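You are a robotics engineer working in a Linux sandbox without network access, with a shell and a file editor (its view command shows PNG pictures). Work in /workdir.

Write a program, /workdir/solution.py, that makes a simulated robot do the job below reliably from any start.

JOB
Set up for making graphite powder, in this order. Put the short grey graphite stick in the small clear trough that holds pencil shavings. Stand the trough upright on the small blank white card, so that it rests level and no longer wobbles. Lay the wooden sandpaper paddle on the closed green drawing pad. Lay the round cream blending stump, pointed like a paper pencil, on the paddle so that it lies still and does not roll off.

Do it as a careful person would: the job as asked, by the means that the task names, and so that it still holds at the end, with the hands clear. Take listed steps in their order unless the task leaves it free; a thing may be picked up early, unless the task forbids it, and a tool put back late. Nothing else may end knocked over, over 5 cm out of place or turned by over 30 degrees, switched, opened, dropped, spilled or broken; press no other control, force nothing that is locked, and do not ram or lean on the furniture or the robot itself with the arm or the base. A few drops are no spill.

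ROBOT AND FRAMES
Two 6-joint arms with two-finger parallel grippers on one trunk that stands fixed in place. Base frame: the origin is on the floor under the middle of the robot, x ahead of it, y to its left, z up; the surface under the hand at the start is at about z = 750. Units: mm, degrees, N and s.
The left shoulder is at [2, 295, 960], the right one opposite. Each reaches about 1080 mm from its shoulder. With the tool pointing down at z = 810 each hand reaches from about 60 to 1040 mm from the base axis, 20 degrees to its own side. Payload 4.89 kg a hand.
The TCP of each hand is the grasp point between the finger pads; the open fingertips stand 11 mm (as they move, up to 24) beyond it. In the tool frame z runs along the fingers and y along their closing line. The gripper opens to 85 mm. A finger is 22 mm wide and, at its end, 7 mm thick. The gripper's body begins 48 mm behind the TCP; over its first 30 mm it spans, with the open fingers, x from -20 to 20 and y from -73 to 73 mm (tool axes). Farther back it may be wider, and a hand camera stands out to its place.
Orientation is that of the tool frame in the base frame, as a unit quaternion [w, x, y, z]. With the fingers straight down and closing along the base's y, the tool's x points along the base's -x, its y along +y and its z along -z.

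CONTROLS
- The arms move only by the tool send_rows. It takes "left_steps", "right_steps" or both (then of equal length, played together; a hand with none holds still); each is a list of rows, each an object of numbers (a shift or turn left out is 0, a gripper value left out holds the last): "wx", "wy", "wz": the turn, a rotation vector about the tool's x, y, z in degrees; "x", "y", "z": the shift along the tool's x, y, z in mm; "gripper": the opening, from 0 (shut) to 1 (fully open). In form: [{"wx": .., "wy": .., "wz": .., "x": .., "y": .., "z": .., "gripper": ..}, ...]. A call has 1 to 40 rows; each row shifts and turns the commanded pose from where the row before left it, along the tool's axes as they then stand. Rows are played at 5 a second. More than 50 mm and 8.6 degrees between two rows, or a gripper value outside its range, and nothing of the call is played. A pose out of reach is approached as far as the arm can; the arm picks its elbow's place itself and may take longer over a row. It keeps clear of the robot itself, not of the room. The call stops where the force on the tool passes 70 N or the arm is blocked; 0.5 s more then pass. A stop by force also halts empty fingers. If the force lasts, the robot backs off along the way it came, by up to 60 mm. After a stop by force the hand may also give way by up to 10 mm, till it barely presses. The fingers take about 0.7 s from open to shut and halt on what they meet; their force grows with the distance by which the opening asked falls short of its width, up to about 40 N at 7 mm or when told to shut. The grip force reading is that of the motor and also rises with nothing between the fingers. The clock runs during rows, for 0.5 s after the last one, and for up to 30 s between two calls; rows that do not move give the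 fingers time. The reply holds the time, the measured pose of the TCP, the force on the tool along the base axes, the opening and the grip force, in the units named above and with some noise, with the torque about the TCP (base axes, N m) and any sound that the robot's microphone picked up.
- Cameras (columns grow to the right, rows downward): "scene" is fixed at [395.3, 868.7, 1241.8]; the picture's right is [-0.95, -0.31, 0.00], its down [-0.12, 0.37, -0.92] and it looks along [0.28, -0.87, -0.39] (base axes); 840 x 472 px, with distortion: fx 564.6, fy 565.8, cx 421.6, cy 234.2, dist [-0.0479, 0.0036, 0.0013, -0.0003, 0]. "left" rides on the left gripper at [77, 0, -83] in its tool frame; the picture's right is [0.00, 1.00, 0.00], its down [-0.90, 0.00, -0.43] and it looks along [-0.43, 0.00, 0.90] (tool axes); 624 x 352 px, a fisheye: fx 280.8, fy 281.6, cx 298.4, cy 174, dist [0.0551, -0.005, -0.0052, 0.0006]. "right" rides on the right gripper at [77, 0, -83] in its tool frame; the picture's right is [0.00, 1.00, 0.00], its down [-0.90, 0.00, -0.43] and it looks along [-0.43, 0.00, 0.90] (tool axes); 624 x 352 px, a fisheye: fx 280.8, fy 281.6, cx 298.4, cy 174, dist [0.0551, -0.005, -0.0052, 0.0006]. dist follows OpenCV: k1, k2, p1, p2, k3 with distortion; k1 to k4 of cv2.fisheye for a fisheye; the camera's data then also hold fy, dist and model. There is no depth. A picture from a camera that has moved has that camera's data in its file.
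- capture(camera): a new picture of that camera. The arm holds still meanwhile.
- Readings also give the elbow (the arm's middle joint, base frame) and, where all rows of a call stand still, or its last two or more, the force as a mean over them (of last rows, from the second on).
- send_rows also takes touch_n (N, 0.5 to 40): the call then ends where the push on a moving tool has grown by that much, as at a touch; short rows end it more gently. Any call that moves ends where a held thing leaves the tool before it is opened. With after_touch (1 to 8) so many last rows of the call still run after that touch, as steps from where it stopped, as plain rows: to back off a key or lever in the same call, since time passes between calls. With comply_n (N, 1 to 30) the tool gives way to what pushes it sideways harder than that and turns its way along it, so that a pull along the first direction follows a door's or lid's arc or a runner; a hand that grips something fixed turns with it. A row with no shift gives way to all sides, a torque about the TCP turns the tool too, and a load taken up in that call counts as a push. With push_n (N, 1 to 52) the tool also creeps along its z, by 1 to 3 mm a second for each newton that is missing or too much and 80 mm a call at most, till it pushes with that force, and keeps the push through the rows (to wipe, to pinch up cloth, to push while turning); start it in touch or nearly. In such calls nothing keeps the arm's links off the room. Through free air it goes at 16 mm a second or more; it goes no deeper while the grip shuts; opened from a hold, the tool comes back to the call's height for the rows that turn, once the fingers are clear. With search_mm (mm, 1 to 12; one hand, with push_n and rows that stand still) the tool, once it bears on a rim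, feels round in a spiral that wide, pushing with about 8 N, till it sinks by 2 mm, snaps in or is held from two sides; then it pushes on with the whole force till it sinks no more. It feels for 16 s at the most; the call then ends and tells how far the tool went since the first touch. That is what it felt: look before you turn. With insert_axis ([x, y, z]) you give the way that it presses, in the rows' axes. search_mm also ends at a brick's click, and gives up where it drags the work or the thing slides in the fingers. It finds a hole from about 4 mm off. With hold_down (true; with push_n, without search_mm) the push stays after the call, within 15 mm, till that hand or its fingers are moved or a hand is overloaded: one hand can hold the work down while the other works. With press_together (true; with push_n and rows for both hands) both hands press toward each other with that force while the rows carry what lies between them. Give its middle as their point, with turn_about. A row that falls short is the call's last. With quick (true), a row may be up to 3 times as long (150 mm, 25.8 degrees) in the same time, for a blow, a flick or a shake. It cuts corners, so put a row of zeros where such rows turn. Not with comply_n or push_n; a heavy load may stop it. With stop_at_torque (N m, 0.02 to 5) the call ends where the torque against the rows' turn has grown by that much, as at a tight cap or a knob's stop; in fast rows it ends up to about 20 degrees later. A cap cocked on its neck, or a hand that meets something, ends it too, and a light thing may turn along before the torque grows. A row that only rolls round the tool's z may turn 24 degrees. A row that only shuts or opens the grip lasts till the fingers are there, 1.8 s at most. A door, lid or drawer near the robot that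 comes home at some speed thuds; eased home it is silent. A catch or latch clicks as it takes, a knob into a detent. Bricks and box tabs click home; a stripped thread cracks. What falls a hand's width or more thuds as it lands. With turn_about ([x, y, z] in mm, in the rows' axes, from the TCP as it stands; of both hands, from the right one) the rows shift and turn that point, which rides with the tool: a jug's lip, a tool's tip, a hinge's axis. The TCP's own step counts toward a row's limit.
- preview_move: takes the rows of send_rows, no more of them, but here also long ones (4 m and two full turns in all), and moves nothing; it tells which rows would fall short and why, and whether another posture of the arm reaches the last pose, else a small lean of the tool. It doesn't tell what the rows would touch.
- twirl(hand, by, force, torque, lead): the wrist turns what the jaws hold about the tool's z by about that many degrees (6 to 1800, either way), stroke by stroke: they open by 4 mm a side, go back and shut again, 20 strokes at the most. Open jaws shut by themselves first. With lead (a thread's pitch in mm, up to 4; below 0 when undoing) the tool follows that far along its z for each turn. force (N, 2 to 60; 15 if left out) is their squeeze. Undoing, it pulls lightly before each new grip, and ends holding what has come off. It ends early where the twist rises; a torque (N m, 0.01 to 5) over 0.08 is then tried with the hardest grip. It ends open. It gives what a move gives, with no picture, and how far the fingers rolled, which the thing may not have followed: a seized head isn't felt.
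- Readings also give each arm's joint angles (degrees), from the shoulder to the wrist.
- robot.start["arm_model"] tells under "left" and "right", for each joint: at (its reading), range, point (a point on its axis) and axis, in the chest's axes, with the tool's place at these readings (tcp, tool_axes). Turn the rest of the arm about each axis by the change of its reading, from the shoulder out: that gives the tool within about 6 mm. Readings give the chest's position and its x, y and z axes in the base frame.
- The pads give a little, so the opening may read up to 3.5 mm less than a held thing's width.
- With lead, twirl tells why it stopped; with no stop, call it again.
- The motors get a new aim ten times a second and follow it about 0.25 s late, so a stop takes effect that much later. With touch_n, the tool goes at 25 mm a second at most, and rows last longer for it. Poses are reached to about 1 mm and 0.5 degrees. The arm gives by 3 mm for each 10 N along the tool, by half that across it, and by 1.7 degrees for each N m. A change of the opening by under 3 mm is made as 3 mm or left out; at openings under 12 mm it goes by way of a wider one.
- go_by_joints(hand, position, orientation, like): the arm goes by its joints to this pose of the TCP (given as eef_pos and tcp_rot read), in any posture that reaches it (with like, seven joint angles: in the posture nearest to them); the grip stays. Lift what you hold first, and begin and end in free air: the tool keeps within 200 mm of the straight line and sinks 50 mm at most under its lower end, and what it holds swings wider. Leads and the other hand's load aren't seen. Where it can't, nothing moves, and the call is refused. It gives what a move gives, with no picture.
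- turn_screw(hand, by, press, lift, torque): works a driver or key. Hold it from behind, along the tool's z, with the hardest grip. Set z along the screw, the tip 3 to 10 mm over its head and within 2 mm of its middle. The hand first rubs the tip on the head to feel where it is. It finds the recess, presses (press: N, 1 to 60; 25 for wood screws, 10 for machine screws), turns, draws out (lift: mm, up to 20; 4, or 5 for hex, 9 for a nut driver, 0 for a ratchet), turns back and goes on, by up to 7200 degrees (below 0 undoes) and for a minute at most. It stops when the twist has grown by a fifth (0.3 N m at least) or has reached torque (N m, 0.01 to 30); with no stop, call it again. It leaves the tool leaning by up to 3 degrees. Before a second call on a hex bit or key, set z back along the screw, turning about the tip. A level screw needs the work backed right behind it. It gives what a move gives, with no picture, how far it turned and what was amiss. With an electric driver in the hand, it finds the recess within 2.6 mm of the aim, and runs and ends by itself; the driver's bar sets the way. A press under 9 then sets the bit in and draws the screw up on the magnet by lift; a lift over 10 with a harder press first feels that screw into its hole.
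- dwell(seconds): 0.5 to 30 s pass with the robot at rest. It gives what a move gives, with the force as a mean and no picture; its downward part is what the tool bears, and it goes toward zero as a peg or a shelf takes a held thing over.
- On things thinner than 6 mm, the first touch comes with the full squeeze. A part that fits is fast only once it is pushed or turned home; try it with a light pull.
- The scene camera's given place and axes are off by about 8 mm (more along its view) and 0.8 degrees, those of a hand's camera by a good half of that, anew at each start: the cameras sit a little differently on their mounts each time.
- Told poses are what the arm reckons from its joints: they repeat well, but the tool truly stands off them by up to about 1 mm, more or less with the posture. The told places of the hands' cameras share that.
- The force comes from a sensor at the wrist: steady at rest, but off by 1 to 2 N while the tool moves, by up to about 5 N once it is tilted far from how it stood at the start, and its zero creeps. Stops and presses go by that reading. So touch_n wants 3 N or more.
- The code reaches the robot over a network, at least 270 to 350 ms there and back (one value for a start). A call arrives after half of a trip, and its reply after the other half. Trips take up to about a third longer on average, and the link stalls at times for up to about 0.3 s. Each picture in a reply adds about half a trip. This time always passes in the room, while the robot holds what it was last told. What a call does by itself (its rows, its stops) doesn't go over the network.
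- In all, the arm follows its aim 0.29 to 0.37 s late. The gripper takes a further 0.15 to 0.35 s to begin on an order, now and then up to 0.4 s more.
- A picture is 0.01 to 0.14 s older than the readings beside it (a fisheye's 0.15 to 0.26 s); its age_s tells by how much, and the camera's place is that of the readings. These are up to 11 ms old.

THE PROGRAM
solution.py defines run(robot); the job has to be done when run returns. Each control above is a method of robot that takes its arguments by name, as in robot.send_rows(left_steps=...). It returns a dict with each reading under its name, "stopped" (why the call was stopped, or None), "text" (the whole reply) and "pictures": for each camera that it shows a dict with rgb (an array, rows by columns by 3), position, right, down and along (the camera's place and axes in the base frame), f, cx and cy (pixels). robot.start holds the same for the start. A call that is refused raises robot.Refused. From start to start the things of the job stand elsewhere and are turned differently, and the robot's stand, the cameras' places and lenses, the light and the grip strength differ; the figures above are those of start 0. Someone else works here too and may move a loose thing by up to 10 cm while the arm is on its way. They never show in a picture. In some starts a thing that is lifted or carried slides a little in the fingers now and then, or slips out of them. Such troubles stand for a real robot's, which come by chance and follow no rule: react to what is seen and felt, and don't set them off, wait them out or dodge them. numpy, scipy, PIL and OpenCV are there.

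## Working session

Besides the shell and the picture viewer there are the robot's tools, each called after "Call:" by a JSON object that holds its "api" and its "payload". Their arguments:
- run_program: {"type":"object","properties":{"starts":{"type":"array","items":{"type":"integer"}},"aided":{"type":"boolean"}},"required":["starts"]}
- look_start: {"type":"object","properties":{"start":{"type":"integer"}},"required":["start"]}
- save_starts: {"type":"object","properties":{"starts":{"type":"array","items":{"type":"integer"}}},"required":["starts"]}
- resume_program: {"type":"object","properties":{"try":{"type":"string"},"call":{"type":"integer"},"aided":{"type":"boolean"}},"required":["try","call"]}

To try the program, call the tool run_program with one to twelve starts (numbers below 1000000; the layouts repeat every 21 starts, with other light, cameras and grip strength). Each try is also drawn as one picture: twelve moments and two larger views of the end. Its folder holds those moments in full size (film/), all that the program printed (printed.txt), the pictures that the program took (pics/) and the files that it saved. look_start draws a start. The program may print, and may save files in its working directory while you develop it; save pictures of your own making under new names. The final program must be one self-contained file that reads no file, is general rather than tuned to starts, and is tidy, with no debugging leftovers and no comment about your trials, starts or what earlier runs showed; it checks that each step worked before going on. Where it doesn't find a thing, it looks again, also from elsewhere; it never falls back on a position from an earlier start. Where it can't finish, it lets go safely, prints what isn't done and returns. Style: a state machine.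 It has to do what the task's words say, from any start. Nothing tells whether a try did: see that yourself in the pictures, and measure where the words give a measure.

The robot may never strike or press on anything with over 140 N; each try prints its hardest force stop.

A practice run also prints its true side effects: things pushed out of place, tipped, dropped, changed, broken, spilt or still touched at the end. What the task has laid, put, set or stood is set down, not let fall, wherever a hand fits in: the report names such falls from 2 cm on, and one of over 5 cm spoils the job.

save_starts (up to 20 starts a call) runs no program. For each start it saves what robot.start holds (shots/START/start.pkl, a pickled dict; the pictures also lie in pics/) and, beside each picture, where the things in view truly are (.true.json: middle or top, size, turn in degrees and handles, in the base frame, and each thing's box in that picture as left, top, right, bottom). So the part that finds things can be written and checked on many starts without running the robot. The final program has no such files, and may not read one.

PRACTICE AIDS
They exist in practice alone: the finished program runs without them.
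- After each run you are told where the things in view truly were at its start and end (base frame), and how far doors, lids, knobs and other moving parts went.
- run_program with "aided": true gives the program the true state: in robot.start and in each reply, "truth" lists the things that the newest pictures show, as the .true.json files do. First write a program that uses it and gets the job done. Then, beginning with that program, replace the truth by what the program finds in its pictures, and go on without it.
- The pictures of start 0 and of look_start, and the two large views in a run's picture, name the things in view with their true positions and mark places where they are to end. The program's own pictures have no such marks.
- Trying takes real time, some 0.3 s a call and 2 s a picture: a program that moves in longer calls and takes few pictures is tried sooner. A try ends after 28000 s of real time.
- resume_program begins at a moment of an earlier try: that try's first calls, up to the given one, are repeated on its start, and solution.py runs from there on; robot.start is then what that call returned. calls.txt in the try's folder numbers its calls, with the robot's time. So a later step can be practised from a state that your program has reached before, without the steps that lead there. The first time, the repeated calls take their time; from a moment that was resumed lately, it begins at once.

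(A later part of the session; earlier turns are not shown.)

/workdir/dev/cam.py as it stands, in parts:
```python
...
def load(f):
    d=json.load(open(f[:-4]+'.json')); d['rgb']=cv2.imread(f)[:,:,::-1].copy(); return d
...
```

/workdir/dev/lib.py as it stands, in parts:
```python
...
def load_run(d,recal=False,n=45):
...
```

View /workdir/dev/late_c.png

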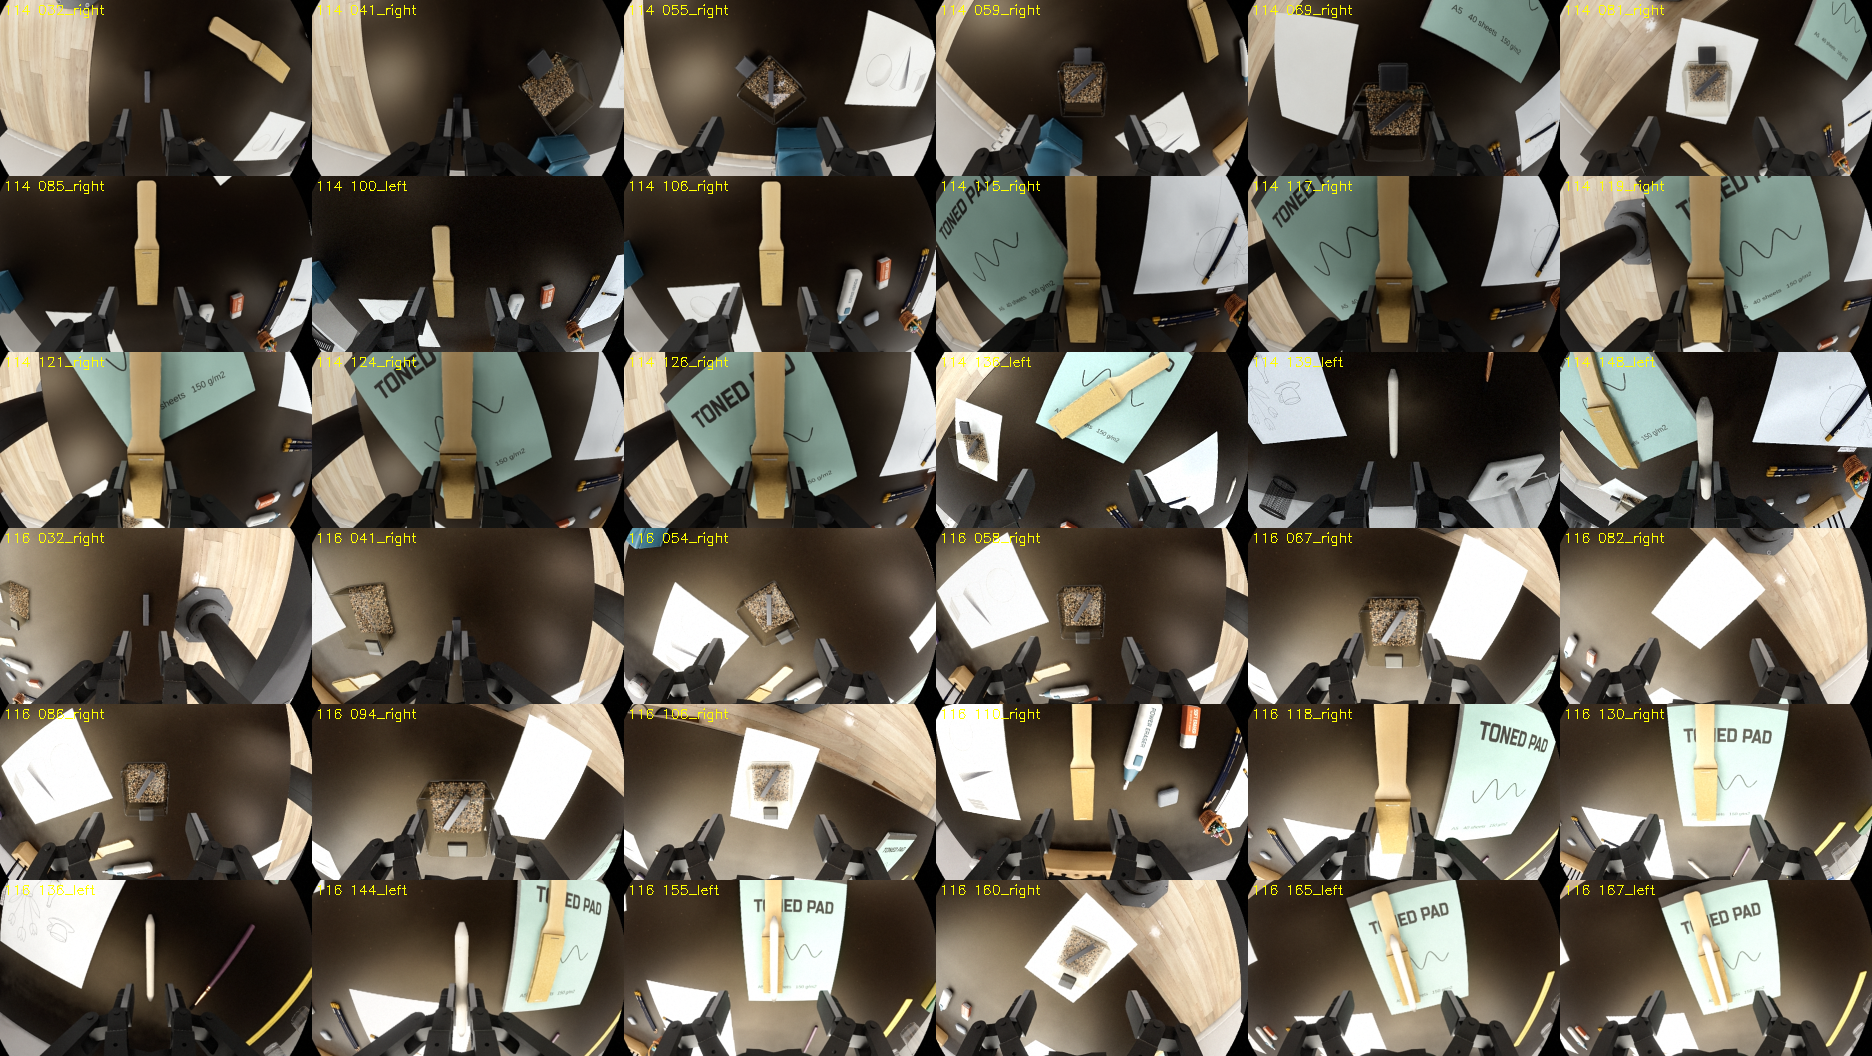

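```bash
cd /workdir && cp solution.py solution_final_21of21.py && cp -r src src_bak_3 && ls dev && cat dev/lib.py && cat src/55_scene.py && sed -n '/def match/,$p' src/40_finding.py
```

```text
all.txt
base.py
cal.py
cam.py
close.py
close2.py
colours.py
debug.py
ed.py
fault.py
fault2.py
gt.pkl
gt.py
late_a.png
late_b.png
late_c.png
late_d.png
lib.py
list.py
mont.py
mounts.pkl
odd.py
place.py
runs.txt
shapes.py
sheet_late.py
t_aim.py
t_beside.py
t_both.py
t_cal2.py
t_close.py
t_clutter.py
t_desk.py
t_empty.py
t_false.py
t_find.py
t_find2.py
t_g.py
t_gs.py
t_look.py
t_low.py
t_map.py
t_map2.py
t_maps.py
t_marks.py
t_mem.py
t_plan.py
t_route.py
t_s.py
t_survey.py
t_warm.py
t_wb.py
t_white.py
top.py
import os,glob,pickle,time,sys,json
src=''.join(open(f).read() for f in sorted(glob.glob('/workdir/src/*.py')))
exec(compile(src,'all','exec'))
NAMES=dict(stick='graphite stick',trough='shavings tray',card='small mount board',paddle='sandpaper lead pointer',pad='drawing pad',stump='blending stump')
def load_log(f):
    log=pickle.load(open(f,'rb'))
    mounts={h:np.zeros(6) for h in HANDS}; views=[]
    for l in log:
        if l['hand']=='scene': continue
        if len(l['pose'])==2:
            p,R=l['pose']; y,pi,r=Rotation.from_matrix(R@TOOL_DOWN).as_euler('ZYX',degrees=True); pose=np.r_[p,y,-pi,r]
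        else: pose=l['pose']
        v=View(l['hand'],l['pic'],pose,l['opening'],mounts[l['hand']]); v.tag=l['tag']; v.pose=pose; v.truth=l.get('truth'); views.append(v)
    T={}
    for l in log:
        for t in l.get('truth') or []: T.setdefault(t['name'],t)
    return views,mounts,T
KEY=dict(stick=STICK,trough=TROUGH,card=CARD,paddle=PADDLE,pad=PAD,stump=STUMP)
def true_spot(k,t):
    dy=dict(stick=90,trough=90,pad=90).get(k,0); c=np.array(t['centre'][:2],float)
    if k=='trough': c=c+10*heading(t['yaw']+90)
    return np.r_[c,t['yaw']+dy]
def spot_err(th,s,t): return np.r_[to_thing(t,s[:2]),wrap(s[2]-t[2],th.period)]
np.set_printoptions(suppress=True,linewidth=170,precision=2)
BYNAME={t.name:t for t in THINGS}; TRUE={KEY[k]:n for k,n in NAMES.items()}; KOF={v:k for k,v in KEY.items()}
def load_run(d,recal=False,n=45):
    log=pickle.load(open(d+'/log.pkl','rb')); mounts={h:np.zeros(6) for h in HANDS}; views=[]; T={}
    for l in log:
        if l['mount'].any(): mounts[l['hand']][:]=l['mount']
    tints={l['hand']:View(l['hand'],l['pic'],l['pose'],l['opening'],np.zeros(6)).hand_tint() if not os.environ.get('RAW') else 1.0 for l in log[:2]}
    for l in log[:n]:
        v=View(l['hand'],l['pic'],l['pose'],l['opening'],mounts[l['hand']],tints[l['hand']]); v.tag=l['tag']; v.pose=l['pose']; v.log=l
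        for t in l['truth'] or []: T[t['name']]=t
        v.T=dict(T); v.thing=BYNAME.get(l['thing']); v.grip=l['grip'] and Grip(**{'floor':DESK,**{('turn' if k=='flip' else k):x for k,x in l['grip'].items()}}); views.append(v)
    if recal:
        f=d+'/mounts.pkl'
        if not os.path.exists(f):
            pad=tspot(views[15],PAD); calibrate(views[:16],mounts,lambda xy: inside(PAD.bed,to_thing(pad,xy))<-20); pickle.dump(mounts,open(f,'wb'))
        for h,x in pickle.load(open(f,'rb')).items(): mounts[h][:]=x
        for v in views: v.mask_hand(1.5)
    return views,mounts
def tspot(v,th): return true_spot(KOF[th],v.T[TRUE[th]])
def tfloor(v,th): return v.T[TRUE[th]]['foot_top_z'][0]
def shown(v,things=()):
    im=v.rgb[...,::-1].copy(); c,_=cv2.findContours(v.usable,cv2.RETR_LIST,cv2.CHAIN_APPROX_NONE); im=im.astype(np.uint8); cv2.drawContours(im,c,-1,(0,0,255),1)
    for th,spot,floor in things:
        for m in th.marks:
            for p in v.project(at_height(to_desk(spot,m.points),floor+m.height)):
                if m.cue=='edge' and not m.absent: cv2.circle(im,tuple(int(x) for x in p.round()),1,(0,255,0),-1)
    return im
def sheet(ims,cols,f='view/a.png'):
    ims=list(ims)
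    while len(ims)%cols: ims.append(ims[0]*0)
    cv2.imwrite(f,np.vstack([np.hstack(ims[i:i+cols]) for i in range(0,len(ims),cols)]))


# ---------------------------------------------------------------- where everything is

class Scene:
    """The places of the job's things as last seen, and the clutter round them."""

    def __init__(self, views):
        self.clutter = Clutter(views)
        self.spots, self.floors = {}, {}
        self.refuted = {thing: [] for thing in THINGS}

    def on_desk(self, xy):
        return self.clutter.grid.at(self.clutter.desk, xy) > 0

    def on_bare_desk(self, xy):
        return self.clutter.grid.at(self.clutter.bare, xy)

    def riders(self, thing):
        """What lies on a thing, directly or not."""
        return [other for other in STACKING[STACKING.index(thing) + 1:]
                if thing.bed and thing in self.spots and other in self.spots
                and inside(thing.bed, to_thing(self.spots[thing], self.spots[other][:2])) > 0]

    def note(self, thing, spot, floor=None):
        """Gives a thing a new place; what lies on it goes along."""
        riders, old = self.riders(thing), self.spots.get(thing)
        self.spots[thing] = np.array(spot, float)
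        self.floors[thing] = floor or self.floor_under(thing, spot)
        for other in riders:
            x, y = to_desk(self.spots[thing], [to_thing(old, self.spots[other][:2])])[0]
            self.spots[other] = np.array([x, y, self.spots[other][2] + spot[2] - old[2]])
            self.floors[other] = self.floor_under(other, self.spots[other])

    def forget(self, thing):
        """A close look has shown that a thing is not where it was taken to be."""
        self.refuted[thing].append(self.spots.pop(thing)[:2])

    def floor_under(self, thing, spot):
        """The height of what a thing at this spot lies on."""
        floor = DESK
        for other in STACKING[:STACKING.index(thing)]:
            if other.bed and other in self.spots and inside(other.bed, to_thing(self.spots[other], spot[:2])) > 0:
                floor = max(floor, self.floors[other] + other.bed[3])
        return floor

    def possible_floors(self, thing, spot):
        """Across the rim of something, a thing may lie at either height. The lowest comes first."""
        points = to_desk(spot, np.outer((-0.2, 0, 0.2), (thing.length, 0)))
        return sorted({self.floor_under(thing, xy) for xy in points})

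    def unhidden(self, thing, views):
        """The views with what lies on a thing blanked out."""
        solids = [box for other in self.riders(thing) for box in other.corners(self.spots[other], self.floors[other])]
        return [view.without(solids) for view in views]

    def in_trough(self, xy):
        return TROUGH in self.spots and inside(TROUGH.bed, to_thing(self.spots[TROUGH], xy)) > 0

    def fit(self, thing, views, spot, **options):
        look = STICK_IN_SHAVINGS if thing is STICK and self.in_trough(spot[:2]) else thing
        sightings = [fit(look, views, spot, floor, **options) for floor in self.possible_floors(thing, spot)]
        return max(sightings, key=lambda s: s.score + 0.03 * (s.floor == self.floor_under(thing, s.spot)))

    def best_sighting(self, thing, views, candidates, known=None):
        """The most credible of the candidate spots; less is asked of a thing's known spot."""
        sightings = [self.fit(thing, views, spot) for spot in candidates]
        best = max((s for s in sightings if s.margin > 0 and s.seen > 0.5),
                   key=lambda s: s.score, default=None)
        if known is not None:
            stayed = self.fit(thing, views, known, inertia=0.003)
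            if stayed.margin > -0.06 and stayed.seen > 0.3 and (best is None or best.score < stayed.score + 0.06):
                return stayed
        return best

    def candidates(self, thing, evidence, floor, allowed, count):
        spots = guesses(thing, evidence, floor, lambda xy: self.on_desk(xy) & allowed(xy), count)
        if thing is STICK:
            spots += guesses(STICK_IN_SHAVINGS, evidence, floor, lambda xy: self.in_trough(xy) & allowed(xy), 1)
        return spots

    def find_anywhere(self, things, views, reachable):
        """Looks for things all over the desk. Returns those that are not found."""
        evidence = Evidence(views, Grid(*WORK_AREA, 1.5))
        missing = []
        for thing in sorted(things, key=STACKING.index):
            def allowed(xy):
                good = reachable(xy)
                for place in self.refuted[thing]:
                    good &= np.linalg.norm(xy - place, axis=-1) > 20
                return good

            sighting = self.best_sighting(thing, self.unhidden(thing, views),
                                          self.candidates(thing, evidence, DESK, allowed, 6))
            if sighting is None:
                missing.append(thing)
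            else:
                self.note(thing, sighting.spot, sighting.floor)
                self.clutter.erase(thing, sighting.spot)
        return missing

    def find_near(self, thing, views, radius=130.0):
        """Looks for a thing round its last place. Returns whether it is found."""
        known, views = self.spots[thing], self.unhidden(thing, views)
        half = radius + thing.length / 2 + 20
        evidence = Evidence(views, Grid(known[0] - half, known[0] + half, known[1] - half, known[1] + half, 1.5))
        candidates = []
        for floor in {self.floors[thing], DESK}:
            candidates += self.candidates(thing, evidence, floor,
                                          lambda xy: np.linalg.norm(xy - known[:2], axis=-1) < radius, 3)
        sighting = self.best_sighting(thing, views, candidates, known)
        if sighting is not None:
            sighting.spot[2] = known[2] + wrap(sighting.spot[2] - known[2], thing.period)
            self.note(thing, sighting.spot, sighting.floor)
        return sighting is not None

    def lies_on(self, thing, target):
        """Whether a thing lies on its target as the job asks."""
        if thing not in self.spots or target not in self.spots:
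            return False
        points = to_desk(self.spots[thing], thing.bearing)
        return bool(inside(target.bed, to_thing(self.spots[target], points)).min() > 0)

    def relief(self, without):
        """The heights of everything but one thing and what lies on it."""
        heights = self.clutter.heights.copy()
        left_out = [without] + self.riders(without) if without else []
        for thing in STACKING:
            if thing not in left_out and thing in self.spots:
                own, base = np.zeros_like(heights), self.floors[thing] - DESK
                for box in sorted(thing.solids, key=lambda box: box[3]):
                    self.clutter.draw(own, self.spots[thing], box, base + box[3], margin=-1)
                if thing.bed and thing.bed[3] < thing.height:
                    self.clutter.draw(own, self.spots[thing], thing.bed, base + thing.bed[3], margin=-2.5)
                heights = np.maximum(heights, own)
        return Relief(self.clutter.grid, heights)
    def match(self, marks, spots, floor, blur):
        """For each spot, from 0 to 1: a score to rank by, how well the seen marks are met, how much is seen."""
        value, seen = np.moveaxis([self.agreement(mark, spots, floor + mark.height, blur) for mark in marks], 0, -1)
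        weight = shares(marks)
        share = seen @ weight + 1e-6
        quality = np.exp(seen * np.log(0.1 + 0.9 * value / (seen + 1e-6)) @ weight / share)
        return np.array([np.exp(log_score(value, seen) @ weight), quality, share])

    def sift(self, marks, spots, z, blur):
        """The spots that fit roughly, with their scores; for speed, all marks are looked for at one height."""
        total = np.zeros(len(spots))
        for share, mark in sorted(zip(shares(marks), marks), key=lambda pair: -pair[0]):
            if len(spots):
                total += share * log_score(*self.agreement(mark, spots, z, blur))
                spots, total = spots[total > np.log(0.45)], total[total > np.log(0.45)]
        return np.c_[spots, total]


@dataclass
class Sighting:
    spot: np.ndarray
    floor: float
    score: float
    margin: float   # by how much the seen marks are met better than they have to be
    seen: float


def fit(thing, views, spot, floor, inertia=0.001):
    """Moves a guess to where the thing's marks fit best; each mm has to gain `inertia` in score."""
    reach = thing.length / 2 + 35
    sharpest = min(view.pixel_size(at_height(spot[:2], floor)) for view in views)
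    step = float(np.clip(max(sharpest, thing.length / 200), 0.6, 1.5))
    evidence = Evidence(views, Grid(spot[0] - reach, spot[0] + reach, spot[1] - reach, spot[1] + reach, step))
    offsets = np.array(list(itertools.product((0, -1, 1, -2, 2), repeat=3)), float)
    offsets[:, 2] *= np.degrees(2.5 / thing.length)
    for stride, blur in ((2.5, 2.5), (1.5, 1.5), (1.5, 1.5), (0.7, 1.0), (0.7, 1.0), (0.3, 1.0)):
        trials = np.c_[to_desk(spot, offsets[:, :2] * stride), spot[2] + offsets[:, 2] * stride]
        matches = evidence.match(thing.marks, trials, floor, blur)
        best = np.argmax(matches[0] - inertia * np.abs(offsets).sum(1) * stride)
        spot = trials[best]
    score, quality, seen = matches[:, best]
    return Sighting(spot, floor, score, quality - thing.least_quality, seen)


def guesses(thing, evidence, floor, allowed, count):
    """The most likely spots of a thing among the cells that `allowed` lets through."""
    grid, level = evidence.grid, 6.0
    width = min(2 * thing.solids[0][2], 40)
    spacing = 3.0 if width < 20 else 4.5 if thing.length < 200 else 6.0
    every = max(1, round(spacing / grid.step))
    key = evidence.layer(thing.key_cue, floor + level, width / 5)[::every, ::every]
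    xy = grid.xy[::every, ::every]
    xy = xy[(key[..., 0] > 0.4 * key[..., 1]) | (key[..., 1] < 0.5)]
    xy = xy[allowed(xy)]
    turn = min(np.degrees(3.2 * spacing / thing.length), 10)
    low = [mark for mark in thing.marks if mark.height < 12]
    sparse = [replace(mark, points=mark.points[2::5]) for mark in low]
    ranked = [np.zeros((0, 4))]
    for yaw, first in itertools.product(np.arange(0, thing.period, turn), range(0, len(xy), 30000)):
        spots = at_height(xy[first:first + 30000], yaw).astype(np.float32)
        rough = evidence.sift(sparse, spots, floor + level, 0.6 * spacing)
        likely = rough[np.argsort(-rough[:, 3])[:300], :3]
        ranked.append(evidence.sift(low, likely, floor + level, 0.6 * spacing))
    ranked = np.concatenate(ranked)
    spots = ranked[np.argsort(-ranked[:, 3]), :3]
    chosen = []
    while len(spots) and len(chosen) < count:
        chosen.append(spots[0])
        spots = spots[(np.linalg.norm(spots[:, :2] - spots[0, :2], axis=1) > 0.3 * thing.length)
                      | (np.abs(wrap(spots[:, 2] - spots[0, 2], thing.period)) > 30)]
    return chosen
```

```bash
cd /workdir && sed -n 98,112p runs/043_start114/calls.txt | tr '\n' ';'; echo; cat runs/043_start114/pics/115_right.json; echo; sed -n 96,116p runs/042_start108/calls.txt | tr '\n' ';'; echo; sed -n 66,84p runs/042_start109/calls.txt | tr '\n' ';'; echo; cat dev/debug.py
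```

```text
98 245.1 s capture;99 248.0 s send_rows;100 249.5 s send_rows;101 251.8 s send_rows;102 254.7 s dwell;103 263.0 s send_rows;104 270.2 s send_rows;105 271.8 s send_rows;106 272.1 s capture;107 277.3 s send_rows;108 283.9 s send_rows;109 284.1 s capture;110 286.2 s send_rows;111 290.0 s send_rows;112 291.9 s send_rows;
{"position": [659.5, 205.2, 886.9], "right": [0.9999, 0.0152, 0.0032], "down": [0.0124, -0.9019, 0.4317], "along": [0.0094, -0.4316, -0.902], "f": 280.8, "cx": 298.4, "cy": 174.0, "fy": 281.6, "dist": [0.0551, -0.005, -0.0052, 0.0006], "model": "fisheye", "age_s": 0.163}
96 241.0 s send_rows;97 243.0 s send_rows;98 245.0 s send_rows;99 252.9 s send_rows;100 253.2 s capture;101 257.3 s send_rows;102 259.5 s send_rows;103 261.0 s send_rows;104 263.4 s send_rows;105 266.3 s dwell;106 275.3 s send_rows;107 276.7 s send_rows;108 282.7 s send_rows;109 283.9 s send_rows;110 284.2 s capture;111 289.6 s send_rows;112 295.0 s send_rows;113 295.3 s capture;114 297.5 s send_rows;115 301.3 s send_rows;116 303.3 s send_rows;
66 168.8 s capture;67 171.0 s send_rows;68 174.8 s send_rows;69 176.7 s send_rows;70 178.9 s send_rows;71 180.8 s send_rows;72 191.0 s send_rows;73 191.4 s capture;74 195.4 s send_rows;75 197.0 s send_rows;76 199.3 s send_rows;77 202.2 s dwell;78 210.8 s send_rows;79 216.9 s send_rows;80 218.2 s send_rows;81 218.6 s capture;82 224.2 s send_rows;83 230.6 s send_rows;84 231.0 s capture;


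# ---- development logging
import pickle as _pk, time as _time, traceback as _tb
_LOG, _OUT, _JOB, _TRUTH = [], [], [None], {}
_NAMES = {'graphite stick': STICK, 'shavings tray': TROUGH, 'small mount board': CARD, 'sandpaper lead pointer': PADDLE, 'drawing pad': PAD, 'blending stump': STUMP}
def _say(*a): _OUT.append(' '.join(str(np.round(x, 1)) if isinstance(x, (np.ndarray, float)) else str(x) for x in a))
def _true(th):
    t = _TRUTH.get(th)
    if t is None: return None
    c = np.array(t['centre'][:2], float) + (10 * heading(t['yaw'] + 90) if th is TROUGH else 0)
    return np.r_[c, t['yaw'] + (90 if th in (STICK, TROUGH, PAD) else 0)]
def _patch(cls, name):
    def deco(f):
        old = getattr(cls, name)
        def new(self, *a, **k): return f(old, self, *a, **k)
        new.__name__ = name
        setattr(cls, name, new)
    return deco
def _log(arms, hand, pic, truth):
    j = _JOB[0]
    for t in truth or []:
        if t['name'] in _NAMES: _TRUTH[_NAMES[t['name']]] = t
    _LOG.append(dict(tag=getattr(j, 'now', 'start'), hand=hand, pic=pic, pose=arms.measured(hand), opening=arms.opening(hand), truth=truth,
                     thing=j.thing and j.thing.name, mount=arms.mounts[hand], grip=j.transfer and dict(vars(j.transfer.grip)),
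                     spots=j.scene and {t.name: (s.copy(), j.scene.floors[t]) for t, s in j.scene.spots.items()}))
@_patch(Arms, 'look')
def _(old, self, hand):
    r = self.robot.capture(camera=hand); _log(self, hand, r['pictures'][hand], r.get('truth'))
    return self.view_of(hand, r['pictures'][hand])
@_patch(Arms, 'move')
def _(old, self, paths, *a, **k):
    ok = old(self, paths, *a, **k)
    for h, p in paths.items():
        p = np.reshape(p, (-1, 6))
        if not ok or len(p) > 1: _say('    move', h, 'ok' if ok else 'SHORT', p[-1], 'top', p[:, 2].max(), 'err', self.measured(h) - p[-1], (self.reading['stopped'] or '')[:110], '' if ok else self.reading[h + '_wrist_force'])
    return ok
@_patch(Arms, 'grip')
def _(old, self, hand, *o):
    t = self.reading['t']; old(self, hand, *o); _say('    grip', hand, float(o[-1]), 'dt', self.reading['t'] - t, 'at', self.measured(hand)[:3], '->', self.opening(hand), self.reading[hand + '_grasp_force'], 'err', (self.measured(hand) - self.pose[hand]), 'F', self.reading[hand + '_wrist_force'], 'STOP ' + self.reading['stopped'] if self.reading['stopped'] else '')
@_patch(Scene, 'best_sighting')
def _(old, self, th, views, cands, known=None):
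    s = old(self, th, views, cands, known); t = _true(th)
    _say('    see', th.name, len(views), 'NONE' if s is None else 's%.2f m%.2f v%.2f' % (s.score, s.margin + 0, s.seen), '' if s is None else s.spot,
         '' if s is None or t is None else 'err %s' % np.round(np.r_[to_thing(t, s.spot[:2]), wrap(s.spot[2] - t[2], th.period)], 1))
    return s
for _n in 'survey choose_step plan inspect draw_out make_way approach grasp lift carry aim put_back set_down verify recover search_near search_desk review watch finish'.split():
    if hasattr(Job, _n):
        @_patch(Job, _n)
        def _(old, self, n=_n):
            self.now = n; _say(n, self.thing and self.thing.name, 't', self.arms.reading['t'], 'pic', len(_LOG)); c = _time.process_time()
            r = old(self); self.path.append(n); self.cpu[n] += _time.process_time() - c
            if n == 'plan' and self.transfer: g = self.transfer.grip; _say('    plan', g.hand, 'u', g.u, 'open', g.opening, 'cost', float(g.cost), float(self.transfer.cost), self.transfer.pick, self.transfer.put, 'RELAY' * (self.put_on is None))
            return r
class _Spy:
    def __init__(self, robot): self._r, self._last, self._n = robot, '', 0
    def __getattr__(self, n):
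        f = getattr(self._r, n)
        if n not in ('send_rows', 'dwell', 'capture'): return f
        def g(**k):
            r = f(**k); self._n += 1
            s = ''.join(l for l in r['text'].split('\n') if 'stops so far' in l)
            if s and s != self._last: _say('    FORCESTOP call', self._n, 't', r['t'], s, r['stopped'], {a: (b if not isinstance(b, list) else len(b)) for a, b in k.items()}); print('FORCESTOP', self._n, getattr(_JOB[0], 'now', ''), s)
            self._last = s or self._last
            for l in r['text'].split('\n'):
                if 'sound' in l or 'heard' in l: _say('    SOUND', l)
            return r
        return g
def run(robot):
    robot = _Spy(robot)
    np.set_printoptions(suppress=True, linewidth=200)
    j = _JOB[0] = Job(robot); j.path = []; j.cpu = Counter()
    for h in HANDS: _log(j.arms, h, robot.start['pictures'][h], robot.start.get('truth'))
    try: j.run()
    except Exception: _say(_tb.format_exc()); print(_tb.format_exc()[-600:])
    finally:
        _say({k: round(v, 1) for k, v in j.cpu.items()})
        open('out.txt', 'w').write('\n'.join(_OUT) + '\n'); _pk.dump(_LOG, open('log.pkl', 'wb'))
        c = Counter(j.path); print('states', len(j.path), {k: v for k, v in c.items() if v > {'choose_step': 5, 'survey': 1, 'review': 1, 'watch': 1, 'finish': 1}.get(k, 4 if k in 'plan approach grasp lift carry aim set_down verify'.split() else 0)}, 'pics', len(_LOG))
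```

```bash
cd /workdir && for f in runs/0*/out.txt; do d=$(dirname $f); fault=$(grep -c "fault\|FAULT" $d/solution.py); r=$(grep "^recover" $f | awk '{print $2 $3}' | tr '\n' ' '); [ -n "$r" ] && echo "$d fault=$fault $r"; done | tail -50; ls runs/*/log.pkl | wc -l; cat dev/t_aim.py; cat dev/t_warm.py; cat dev/t_wb.py
```

```text
runs/009_start2 fault=1 blendingstump 
runs/012_start4 fault=2 sandpaperpaddle sandpaperpaddle 
runs/013_start19 fault=2 sandpaperpaddle 
runs/015_start25 fault=2 sandpaperpaddle sandpaperpaddle 
runs/015_start29 fault=2 graphitestick sandpaperpaddle 
runs/015_start31 fault=2 sandpaperpaddle sandpaperpaddle sandpaperpaddle sandpaperpaddle 
runs/019_start22 fault=2 blendingstump 
runs/028_start34 fault=2 sandpaperpaddle 
runs/029_start45 fault=2 sandpaperpaddle sandpaperpaddle 
runs/031_start49 fault=3 sandpaperpaddle 
runs/032_start57 fault=3 sandpaperpaddle 
runs/033_start65 fault=7 shavingstrough 
runs/033_start66 fault=7 graphitestick shavingstrough sandpaperpaddle blendingstump 
runs/033_start67 fault=7 graphitestick shavingstrough sandpaperpaddle blendingstump 
runs/033_start68 fault=7 graphitestick shavingstrough sandpaperpaddle 
runs/033_start69 fault=7 graphitestick shavingstrough sandpaperpaddle blendingstump 
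runs/033_start70 fault=7 graphitestick shavingstrough sandpaperpaddle blendingstump 
runs/035_start71 fault=7 sandpaperpaddle 
runs/035_start77 fault=7 sandpaperpaddle 
runs/036_start79 fault=7 sandpaperpaddle 
runs/036_start80 fault=7 sandpaperpaddle 
runs/037_start80 fault=7 shavingstrough 
runs/038_start86 fault=6 graphitestick blendingstump blendingstump 
runs/038_start87 fault=6 graphitestick 
runs/038_start88 fault=6 blendingstump 
runs/038_start89 fault=6 graphitestick sandpaperpaddle blendingstump 
runs/039_start87 fault=6 graphitestick sandpaperpaddle blendingstump 
runs/039_start88 fault=6 blendingstump 
runs/039_start90 fault=6 blendingstump 
runs/039_start91 fault=6 graphitestick blendingstump 
runs/040_start95 fault=3 sandpaperpaddle 
134
import sys; sys.path.insert(0,'dev')
from lib import *
ims=[]
for d,idx in (('runs/007_start6',[17]),('runs/007_start1',[17]),('runs/007_start0',[17,18,19,21,22,23]),('runs/007_start4',[17,18,21,22])):
    views,_=load_run(d)
    for i in idx:
        v=views[i]; ta=dict(STEPS)[v.thing]
        if v.tag=='aim':
            w=v.without(v.thing.corners(*v.grip.spot(v.pose))); ims.append(shown(w,[(ta,tspot(v,ta),DESK)]))
        else: ims.append(shown(v))
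sheet(ims,3)
exec(open('/workdir/dev/lib.py').read())
from multiprocessing import Pool
P={'stump':(STUMP,lattice(-40,40,0,0,8),9),'card':(CARD,lattice(-66,66,-45,45,15),2),'pad':(PAD,lattice(-90,30,-60,60,20),10),'stick':(STICK,lattice(-16,16,0,0,4),7),'sand':(PADDLE,lattice(10,80,-11,11,22),9),'handle':(PADDLE,lattice(-80,-45,-5,5,10),5)}
def one(d):
    try: views,m=load_run(d,recal=os.path.exists(d+'/mounts.pkl'),n=60)
    except Exception as e: return d,None
    out=[]
    for i,v in enumerate(views):
        now={t['name'] for t in v.log['truth'] or []}
        for k,(th,pts,h) in P.items():
            if TRUE[th] not in now: continue
            fl=tfloor(v,th)
            if fl>771 or (v.tag=='aim' and v.thing is th): continue
            p=at_height(to_desk(tspot(v,th),pts),fl+h)[None]; rgb,seen=v.sample(p)
            if seen.mean()<0.7 or v.pixel_size(p).mean()>1.6: continue
            c=np.median(rgb[seen],0); out.append((k,i,v.tag,fl-DESK,*c))
    return d,out
if __name__=='__main__':
    R=dict(Pool(2).map(one,open('dev/all.txt').read().split())); pickle.dump(R,open('/tmp/warm.pkl','wb'))
    print([d for d in R if not R[d]])
import sys; sys.path.insert(0,'dev')
from lib import *
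def hand_col(v):
    pts=[v.tcp+at_height(lattice(x1,x1+.01,y0+2,y1-2,3),z)@v.tool.T for x0,x1,y0,y1,z0,z1 in gripper_boxes(v.opening)[:12] for z in np.linspace(z0+2,z1-2,6)]
    rows, cols = v.rgb.shape[:2]; r,c=np.mgrid[:rows,:cols]
    m=(v.usable==0)&(np.hypot(c-v.centre[0],r-v.centre[1])<v.focal[0]); m=cv2.erode(m.astype(np.uint8),disc(8))>0
    px=v.rgb[m]; px=px[(px.mean(1)>20)&(px.mean(1)<120)]
    return np.median(px/px.mean(1,keepdims=True),0),np.median(px.mean(1))
def white_col(vs):
    px=np.concatenate([v.rgb[(v.usable>0)&(v.rgb.min(-1)>150)&(v.rgb.max(-1)<250)&(np.ptp(v.rgb,axis=-1)<.13*v.rgb.max(-1))] for v in vs]); return np.median(px/px.mean(1,keepdims=True),0)
for d in sorted(glob.glob('runs/01[23]_*'))+['runs/009_start7','runs/009_start8','runs/009_start2','runs/009_start10']:
    views,m=load_run(d); v=views[16] if views[16].tag=='approach' else views[20]; s=tspot(v,STICK)
    c=v.sample(at_height(to_desk(s,lattice(-18,18,-1,1,2)),757)[None])[0][0].mean(0)
    own=[w for w in views[:16] if w.hand==v.hand]; hs=np.array([hand_col(w)[0] for w in own]); h=np.median(hs,0)
    wa=lambda c:'%5.2f %5.2f'%((c[0]-c[2])/c.max(),(c[0]-c[1])/c.max())
    print(d[-7:],v.hand[0],'stick',c.round().astype(int),wa(c),'| hand',wa(h),'sd',hs.std(0).max().round(3),'| this',wa(hand_col(v)[0]),'| white',wa(white_col(own)),'| stick/hand',wa(c/h),'| stick/this',wa(c/hand_col(v)[0]))
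```

```bash
cd /workdir && sed -n '/^class Arms/,$p' src/60_arms.py; cat src/50_clutter.py | sed -n 1,60p; sed -n '/def agreement/,/def match/p' src/40_finding.py
```

```text
class Arms:
    """Moves the hands through poses of the base frame and takes their pictures."""

    def __init__(self, robot):
        self.robot, self.reading = robot, robot.start
        chest = np.array(robot.start["chest position"])
        self.reach = {hand: Reach(robot.start["arm_model"][hand], chest) for hand in HANDS}
        self.pose = {hand: self.measured(hand) for hand in HANDS}
        self.mounts = {hand: np.zeros(6) for hand in HANDS}
        self.tints = dict.fromkeys(HANDS, 1.0)
        self.tints = {hand: self.view_of(hand, robot.start["pictures"][hand]).hand_tint() for hand in HANDS}

    def measured(self, hand):
        turn = Rotation.from_quat(np.roll(self.reading[hand + "_tcp_rot"], -1)).as_matrix()
        angles = Rotation.from_matrix(turn @ TOOL_DOWN).as_euler("ZYX", degrees=True) * (1, -1, 1)
        return self.reach[hand].unwound(np.r_[self.reading[hand + "_eef_pos"], angles])

    def opening(self, hand):
        return self.reading[hand + "_opening"]

    def presses(self, hand):
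        return self.reading[hand + "_grasp_force"] > 2

    def holds(self, hand, width):
        """Whether the fingers press on something of about this width."""
        return self.presses(hand) and abs(self.opening(hand) - width) < 2.8

    def can_reach(self, xy):
        return np.min([np.linalg.norm(xy - reach.base[:2], axis=-1) for reach in self.reach.values()], 0) < 1080

    def rows(self, hand, path, step):
        poses = [self.pose[hand]]
        for goal in np.reshape(path, (-1, 6)):
            change = goal - poses[-1]
            count = int(np.ceil(max(np.linalg.norm(change[:3]) / step, np.linalg.norm(change[3:]) / 6.5)))
            poses.extend(np.linspace(poses[-1], goal, count + 1)[1:])
        axes = tool_axes(poses)
        return [dict(zip(("x", "y", "z", "wx", "wy", "wz"), map(float, np.r_[
            axes[i].T @ (poses[i + 1] - poses[i])[:3],
            Rotation.from_matrix(axes[i].T @ axes[i + 1]).as_rotvec(degrees=True)])))
            for i in range(len(poses) - 1)]

    def move(self, paths, step=35.0, **options):
        """Leads each hand through its poses. Returns whether all of them got there."""
        rows = {hand: self.rows(hand, path, step) for hand, path in paths.items()}
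        count = max(map(len, rows.values())) + 1
        for first in range(0, count, 40):
            self.reading = self.robot.send_rows(**options, **{
                hand + "_steps": (own + [{}] * count)[first:min(first + 40, count)] for hand, own in rows.items()})
            if self.reading["stopped"]:
                break
        arrived = not self.reading["stopped"]
        for hand, path in paths.items():
            goal, measured = np.reshape(path, (-1, 6))[-1], self.measured(hand)
            there = np.abs(goal - measured).max() < 7
            self.pose[hand] = goal.copy() if there and not self.reading["stopped"] else measured
            arrived &= there
        return arrived

    def shift_to(self, hand, z, step=20.0, **options):
        """Moves a hand straight up or down."""
        goal = self.pose[hand].copy()
        goal[2] = z
        return self.move({hand: goal}, step, **options)

    def grip(self, hand, *openings):
        """Drives the fingers to one opening after another."""
        rows = [{"gripper": min(opening / FULL_OPENING, 1.0)} for opening in openings]
        self.reading = self.robot.send_rows(**{hand + "_steps": rows})
        if self.reading["stopped"]:
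            self.pose[hand] = self.measured(hand)

    def lag(self, hand):
        """How far the hand stands off the place that it was told."""
        return np.r_[(self.measured(hand) - self.pose[hand])[:3].clip(-3, 3), 0, 0, 0]

    def wait(self, seconds):
        self.reading = self.robot.dwell(seconds=seconds)

    def view_of(self, hand, picture):
        return View(hand, picture, self.measured(hand), self.opening(hand), self.mounts[hand], self.tints[hand])

    def look(self, hand):
        return self.view_of(hand, self.robot.capture(camera=hand)["pictures"][hand])


# ---------------------------------------------------------------- what stands on the desk

def steepness(shade):
    return np.sqrt(sum(cv2.Sobel(shade, cv2.CV_32F, *order, scale=1 / 8) ** 2 for order in ((1, 0), (0, 1))).sum(-1))


def bare_desk(view):
    """The pixels that show the bare desk: it is dark brown, and its glare comes and goes gradually."""
    shade = cv2.GaussianBlur(np.sqrt(view.rgb + 10), (0, 0), 1.2)
    fine, coarse = (cv2.GaussianBlur(shade, (0, 0), sigma) for sigma in (1.6, 5))
    r, g, b = cv2.split(shade ** 2 - 10)
    edgeless = steepness(shade) < 0.3
    smooth = (steepness(fine) < 0.11) | (edgeless & (steepness(fine - coarse) < 0.08))
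    smooth &= (b < 1.15 * r + 6) & (g < 175)
    labels, count = ndimage.label(cv2.morphologyEx(smooth * view.usable, cv2.MORPH_OPEN, disc(2)))
    index, size = np.arange(count + 1), np.bincount(labels.ravel())
    dark, warmth = (ndimage.sum_labels(values, labels, index) / size for values in (r < 105, r - b))
    sure = ((index > 0) & (size > 1200) & (dark > 0.4) & (warmth > 4) & (warmth < 33))[labels].astype(np.float32)

    near_sure = cv2.GaussianBlur(sure, (0, 0), 12) + 1e-6
    desk_shade = cv2.GaussianBlur(shade * sure[..., None], (0, 0), 12) / near_sure[..., None]
    alike = (np.linalg.norm(shade - desk_shade, axis=-1) < 1.5) & edgeless & (near_sure > 0.01)
    alike = cv2.morphologyEx(alike.astype(np.uint8), cv2.MORPH_OPEN, disc(1))
    return cv2.dilate(alike | sure.astype(np.uint8), disc(1)) & view.usable


class Clutter:
    """The heights of what stands on the desk: space is free where a picture sees the ground through it."""

    LEVELS = (2, 7, 13, 20, 28, 38, 50, 65, 85, 110, 140, 190)

    def __init__(self, views):
        self.grid = Grid(*WORK_AREA, 2.0)
        points = at_height(self.grid.xy, DESK)
        seen = bare = white = 0
        for view in views:
            pale, usable = view.sample(points, view.cues["pale"])
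            sharp = usable & (view.pixel_size(points) < 2.5)
            seen, white = seen + sharp, white + sharp * (pale > 127)
            bare = bare + sharp * view.sample(points, view.bare)[0]
        self.bare = bare >= 2
        self.desk = self.desk_top()
        self.sheets = self.outlines((white > 0.6 * seen) * self.desk)
        self.heights = self.LEVELS[-1] * cv2.erode(self.desk, disc(4)).astype(np.float32)
        self.carve(views)

    def desk_top(self):
        """The cells behind the desk's front edge and between its sides."""
        labels, _ = ndimage.label(ndimage.binary_opening(self.bare, iterations=5))
        large = np.bincount(labels.ravel()) * self.grid.step ** 2 > 180 ** 2
        cells = np.argwhere(large[labels] & (labels > 0))
        if len(cells) == 0:
            raise Stuck("the desk is not to be seen")
        corners = cv2.boxPoints(cv2.minAreaRect(cells[:, ::-1].astype(np.float32)))
        desk = cv2.fillConvexPoly(np.zeros(self.grid.shape, np.uint8), np.round(corners).astype(np.int32), 1)
        return np.maximum.accumulate(desk, axis=0)

    def outlines(self, white):
    def agreement(self, mark, spots, z, blur):
        """For each spot: which share of a mark's points agrees with it, and which share is seen."""
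        layer = self.layer(mark.cue, z, blur)
        cells = ((to_desk(spots, mark.points) - self.grid.origin) / self.grid.step)[..., ::-1].astype(np.float32)
        mean = cv2.reduce(cv2.remap(layer, cells, None, cv2.INTER_LINEAR), 1, cv2.REDUCE_AVG)[:, 0]
        value, seen = mean[:, 0], mean[:, -1]
        if mark.cue == "edge":
            value = (mean[:, :2] * heading(2 * (spots[:, 2] + mark.normal))).sum(1)
        value = np.clip(value, 0, seen)
        return seen - value if mark.absent else value, seen

    def match(self, marks, spots, floor, blur):
```

```bash
cd /workdir && ls -d runs/*/log.pkl | xargs -n1 dirname | awk -F_start '{a[$2]=$0} END{for(k in a) print a[k]}' | sort | grep -v "runs/00[1-6]" > dev/all.txt; wc -l dev/all.txt; time python dev/t_warm.py; python - <<'EOF'
import pickle, numpy as np, cv2
R=pickle.load(open('/tmp/warm.pkl','rb'))
for k in 'stump card pad stick sand handle'.split():
    for tags in (('start','survey'),('approach',),('aim',),('verify','review','watch')):
        rows=[(d,*o) for d in R if R[d] for o in R[d] if o[0]==k and o[2] in tags]
        if not rows: continue
        c=np.array([r[5:] for r in rows]); m=c.min(1); o=np.argsort(m)
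        print(k,tags[0],len(rows),'least pct',np.percentile(m,[0,1,5,50,95,99,100]).round(), 'darkest',c[o[0]].round(),rows[o[0]][0][5:],rows[o[0]][2])
im=cv2.imread('runs/043_start114/pics/115_right.png')[...,::-1]; print(im[200,60],im[100,200],im[150,540], im[80,295], im[260,295])
EOF
cat dev/t_close.py | head -50
```

```text
105 dev/all.txt
[]
stump start 132 least pct [193. 197. 212. 240. 254. 254. 255.] darkest [210. 205. 193.] 015_start25 4
stump approach 139 least pct [170. 179. 189. 233. 254. 255. 255.] darkest [195. 182. 170.] 038_start86 40
stump aim 6 least pct [204. 205. 211. 235. 251. 253. 254.] darkest [206. 209. 204.] 036_start81 29
stump verify 413 least pct [185. 207. 218. 248. 255. 255. 255.] darkest [190. 192. 185.] 036_start81 30
card start 254 least pct [191. 199. 216. 248. 254. 255. 255.] darkest [191. 196. 196.] 030_start42 15
card approach 81 least pct [176. 184. 200. 245. 255. 255. 255.] darkest [176. 185. 191.] 038_start89 22
card aim 144 least pct [192. 197. 216. 251. 255. 255. 255.] darkest [192. 195. 198.] 032_start57 25
card verify 285 least pct [178. 190. 211. 246. 254. 254. 255.] darkest [178. 189. 193.] 035_start77 24
pad start 217 least pct [155. 168. 178. 216. 254. 254. 255.] darkest [155. 195. 195.] 040_start96 0
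pad approach 37 least pct [143. 146. 156. 199. 228. 232. 233.] darkest [143. 182. 177.] 039_start87 21
pad aim 233 least pct [111. 125. 141. 188. 244. 253. 253.] darkest [111. 144. 145.] 038_start89 35
pad verify 525 least pct [121. 145. 165. 215. 253. 254. 254.] darkest [121. 153. 155.] 038_start89 37
stick start 222 least pct [ 46.  52.  64.  99. 143. 166. 197.] darkest [46. 48. 54.] 015_start29 15
stick approach 274 least pct [ 36.  47.  58.  98. 150. 182. 207.] darkest [36. 37. 42.] 008_start0 16
stick aim 38 least pct [ 27.  31.  55. 102. 179. 212. 216.] darkest [27. 28. 32.] 033_start65 22
stick verify 393 least pct [ 47.  52.  62. 101. 149. 170. 186.] darkest [47. 48. 53.] 008_start0 18
sand start 157 least pct [ 86.  86. 102. 138. 174. 185. 187.] darkest [178. 147.  86.] 015_start25 11
sand approach 242 least pct [ 65.  81.  93. 131. 175. 190. 201.] darkest [139. 114.  65.] 030_start42 22
sand aim 153 least pct [ 88.  89.  95. 134. 188. 207. 219.] darkest [180. 149.  88.] 031_start50 17
sand verify 544 least pct [ 67.  84.  95. 134. 182. 210. 224.] darkest [142. 117.  67.] 039_start90 38
handle start 196 least pct [116. 119. 127. 171. 221. 229. 236.] darkest [184. 163. 116.] 041_start103 9
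handle approach 193 least pct [111. 115. 126. 163. 231. 248. 253.] darkest [164. 150. 111.] 034_start76 28
handle aim 101 least pct [108. 115. 131. 175. 236. 248. 254.] darkest [164. 147. 108.] 028_start40 26
handle verify 524 least pct [ 98. 122. 139. 189. 241. 253. 254.] darkest [168. 144.  98.] 029_start44 24
[119 143 134] [ 81 104  94] [182 186 188] [123  97  58] [85 64 30]
"""quality of the true things in close views; usage: t_close.py RUNS"""
import sys,collections; sys.path.insert(0,'dev')
from lib import *
from multiprocessing import Pool
def one(d):
    views,m=load_run(d,recal=True); out=[]; tg=dict(STEPS); rev=0
    for i,v in list(enumerate(views))[16:]:
        if v.tag=='approach': ths=[v.thing]
        elif v.tag=='aim': ths=[tg[v.thing]]
        elif v.tag=='verify': ths=[v.thing,tg[v.thing]]
        elif v.tag=='review' and rev<5: ths=[t for t in THINGS if np.linalg.norm(tspot(v,t)[:2]-v.pose[:2])<70]; rev+=1
        else: continue
        for th in ths:
            s,fl=tspot(v,th),tfloor(v,th)
            if v.tag=='approach' and np.linalg.norm(s[:2]-v.pose[:2])>45: continue
            hid=[b for o in STACKING[STACKING.index(th)+1:] if TRUE[o] in v.T and th.bed and (o is not v.thing or v.tag!='aim') and inside(th.bed,to_thing(s,tspot(v,o)[:2]))>0 for b in o.corners(tspot(v,o),tfloor(v,o))]
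            if v.tag=='aim': hid+=v.thing.corners(*v.grip.spot(v.pose))
            look=STICK_IN_SHAVINGS if th is STICK and fl>DESK+2.5 else th
            f=fit(look,[v.without(hid)],s+(1,1,.5),fl,0.003); out.append((KOF[th]+('*' if look is not th else ''),v.tag,f.margin+look.least_quality,d.split('/')[-1]+':%d'%i,np.abs(spot_err(th,f.spot,s))))
    return out
if __name__=='__main__':
    rows=collections.defaultdict(list)
    for o in Pool(2).map(one,sys.argv[1:],1):
        for r in o: rows[r[:2]].append(r[2:])
    for k,v in sorted(rows.items()):
        q=np.array([x[0] for x in v]); e=np.array([x[2] for x in v]); w=sorted(v,key=lambda x:x[0])
        print('%-7s %-8s n%3d q min %.2f %.2f p20 %.2f med %.2f | err max %s | %s %s'%(*k,len(v),w[0][0],w[1][0],np.percentile(q,20),np.median(q),e.max(0).round(1),w[0][1],w[1][1]))
real	0m28.932s
user	0m47.476s
sys	0m5.890s
```

```bash
cd /workdir && cat > dev/t_expo.py <<'EOF'
"""brightness of the bright end of each picture"""
exec(open('/workdir/dev/lib.py').read())
from multiprocessing import Pool
def one(d):
    views,m=load_run(d,n=60)
    return [(d[5:],i,v.tag,v.thing and v.thing.name,*np.percentile(v.rgb.max(-1)[v.usable>0],[97,99,99.5])) for i,v in enumerate(views)]
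if __name__=='__main__':
    R=sum(Pool(2).map(one,open('dev/all.txt').read().split()),[])
    import collections; G=collections.defaultdict(list)
    for r in R: G[r[2],r[3] if r[2] in('approach','aim','verify') else ''].append(r)
    for k,v in sorted(G.items()):
        a=np.array([r[4:] for r in v]); print(k,len(v),'p99',np.percentile(a[:,1],[0,2,10,25,50]).round(),'p99.5',np.percentile(a[:,2],[0,2,10,25,50]).round(), v[a[:,1].argmin()][:2])
EOF
python dev/t_expo.py; python - <<'EOF'
import cv2,numpy as np,glob
for p in sorted(glob.glob('/workdir/runs/043_start114/pics/*right.png')):
    im=cv2.imread(p); print(p[-13:],np.percentile(im.max(-1),[99,99.5]),end=' | ')
EOF
```

```text
('aim', 'blending stump') 123 p99 [197. 219. 235. 246. 255.] p99.5 [210. 222. 237. 247. 255.] ('037_start85', 40)
('aim', 'graphite stick') 124 p99 [167. 190. 220. 236. 251.] p99.5 [170. 195. 224. 239. 254.] ('038_start89', 25)
('aim', 'sandpaper paddle') 115 p99 [204. 208. 228. 238. 253.] p99.5 [205. 210. 231. 242. 254.] ('038_start89', 35)
('aim', 'shavings trough') 117 p99 [210. 221. 241. 250. 255.] p99.5 [210. 221. 242. 251. 255.] ('038_start89', 29)
('approach', 'blending stump') 138 p99 [198. 219. 234. 243. 254.] p99.5 [200. 221. 235. 245. 254.] ('038_start86', 40)
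('approach', 'graphite stick') 136 p99 [188. 207. 226. 240. 253.] p99.5 [194. 207. 227. 241. 254.] ('030_start42', 16)
('approach', 'sandpaper paddle') 162 p99 [202. 211. 224. 238. 251.] p99.5 [203. 212. 226. 240. 253.] ('034_start76', 28)
('approach', 'shavings trough') 124 p99 [209. 216. 222. 243. 254.] p99.5 [213. 217. 225. 245. 255.] ('015_start24', 24)
('inspect', '') 129 p99 [200. 216. 231. 243. 253.] p99.5 [201. 217. 235. 244. 254.] ('038_start89', 21)
('look', '') 4 p99 [246. 246. 247. 247. 251.] p99.5 [247. 247. 247. 248. 251.] ('010_start7', 19)
('review', '') 210 p99 [197. 229. 239. 248. 255.] p99.5 [197. 230. 241. 250. 255.] ('034_start76', 41)
('search_near', '') 111 p99 [204. 212. 235. 244. 255.] p99.5 [205. 221. 235. 245. 255.] ('038_start89', 18)
('start', '') 210 p99 [214. 224. 240. 247. 255.] p99.5 [215. 225. 241. 248. 255.] ('034_start76', 1)
('survey', '') 1470 p99 [199. 219. 236. 247. 255.] p99.5 [199. 220. 238. 248. 255.] ('030_start42', 15)
('verify', 'blending stump') 106 p99 [226. 231. 242. 252. 255.] p99.5 [227. 232. 243. 253. 255.] ('015_start23', 27)
('verify', 'graphite stick') 106 p99 [177. 202. 231. 244. 255.] p99.5 [182. 204. 233. 246. 255.] ('035_start77', 21)
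('verify', 'sandpaper paddle') 107 p99 [213. 226. 233. 245. 255.] p99.5 [214. 228. 234. 246. 255.] ('038_start89', 37)
('verify', 'shavings trough') 114 p99 [195. 216. 234. 248. 255.] p99.5 [195. 217. 235. 249. 255.] ('035_start77', 24)
('watch', '') 189 p99 [213. 226. 239. 247. 255.] p99.5 [216. 229. 240. 249. 255.] ('041_start102', 32)
000_right.png [251. 252.] | 003_right.png [242. 245.] | 007_right.png [231. 233.] | 011_right.png [254. 255.] | 014_right.png [234. 235.] | 018_right.png [238. 241.] | 022_right.png [241. 247.] | 026_right.png [227. 228.] | 032_right.png [237. 237.] | 041_right.png [225. 227.] | 055_right.png [242. 243.] | 059_right.png [231. 236.] | 069_right.png [216. 217.] | 081_right.png [230. 230.] | 085_right.png [236. 237.] | 106_right.png [231. 232.] | 115_right.png [209. 210.] | 117_right.png [206. 207.] | 119_right.png [224. 227.] | 121_right.png [250. 253.] | 124_right.png [213. 214.] | 126_right.png [239. 241.] | 164_right.png [252. 252.] | 
```

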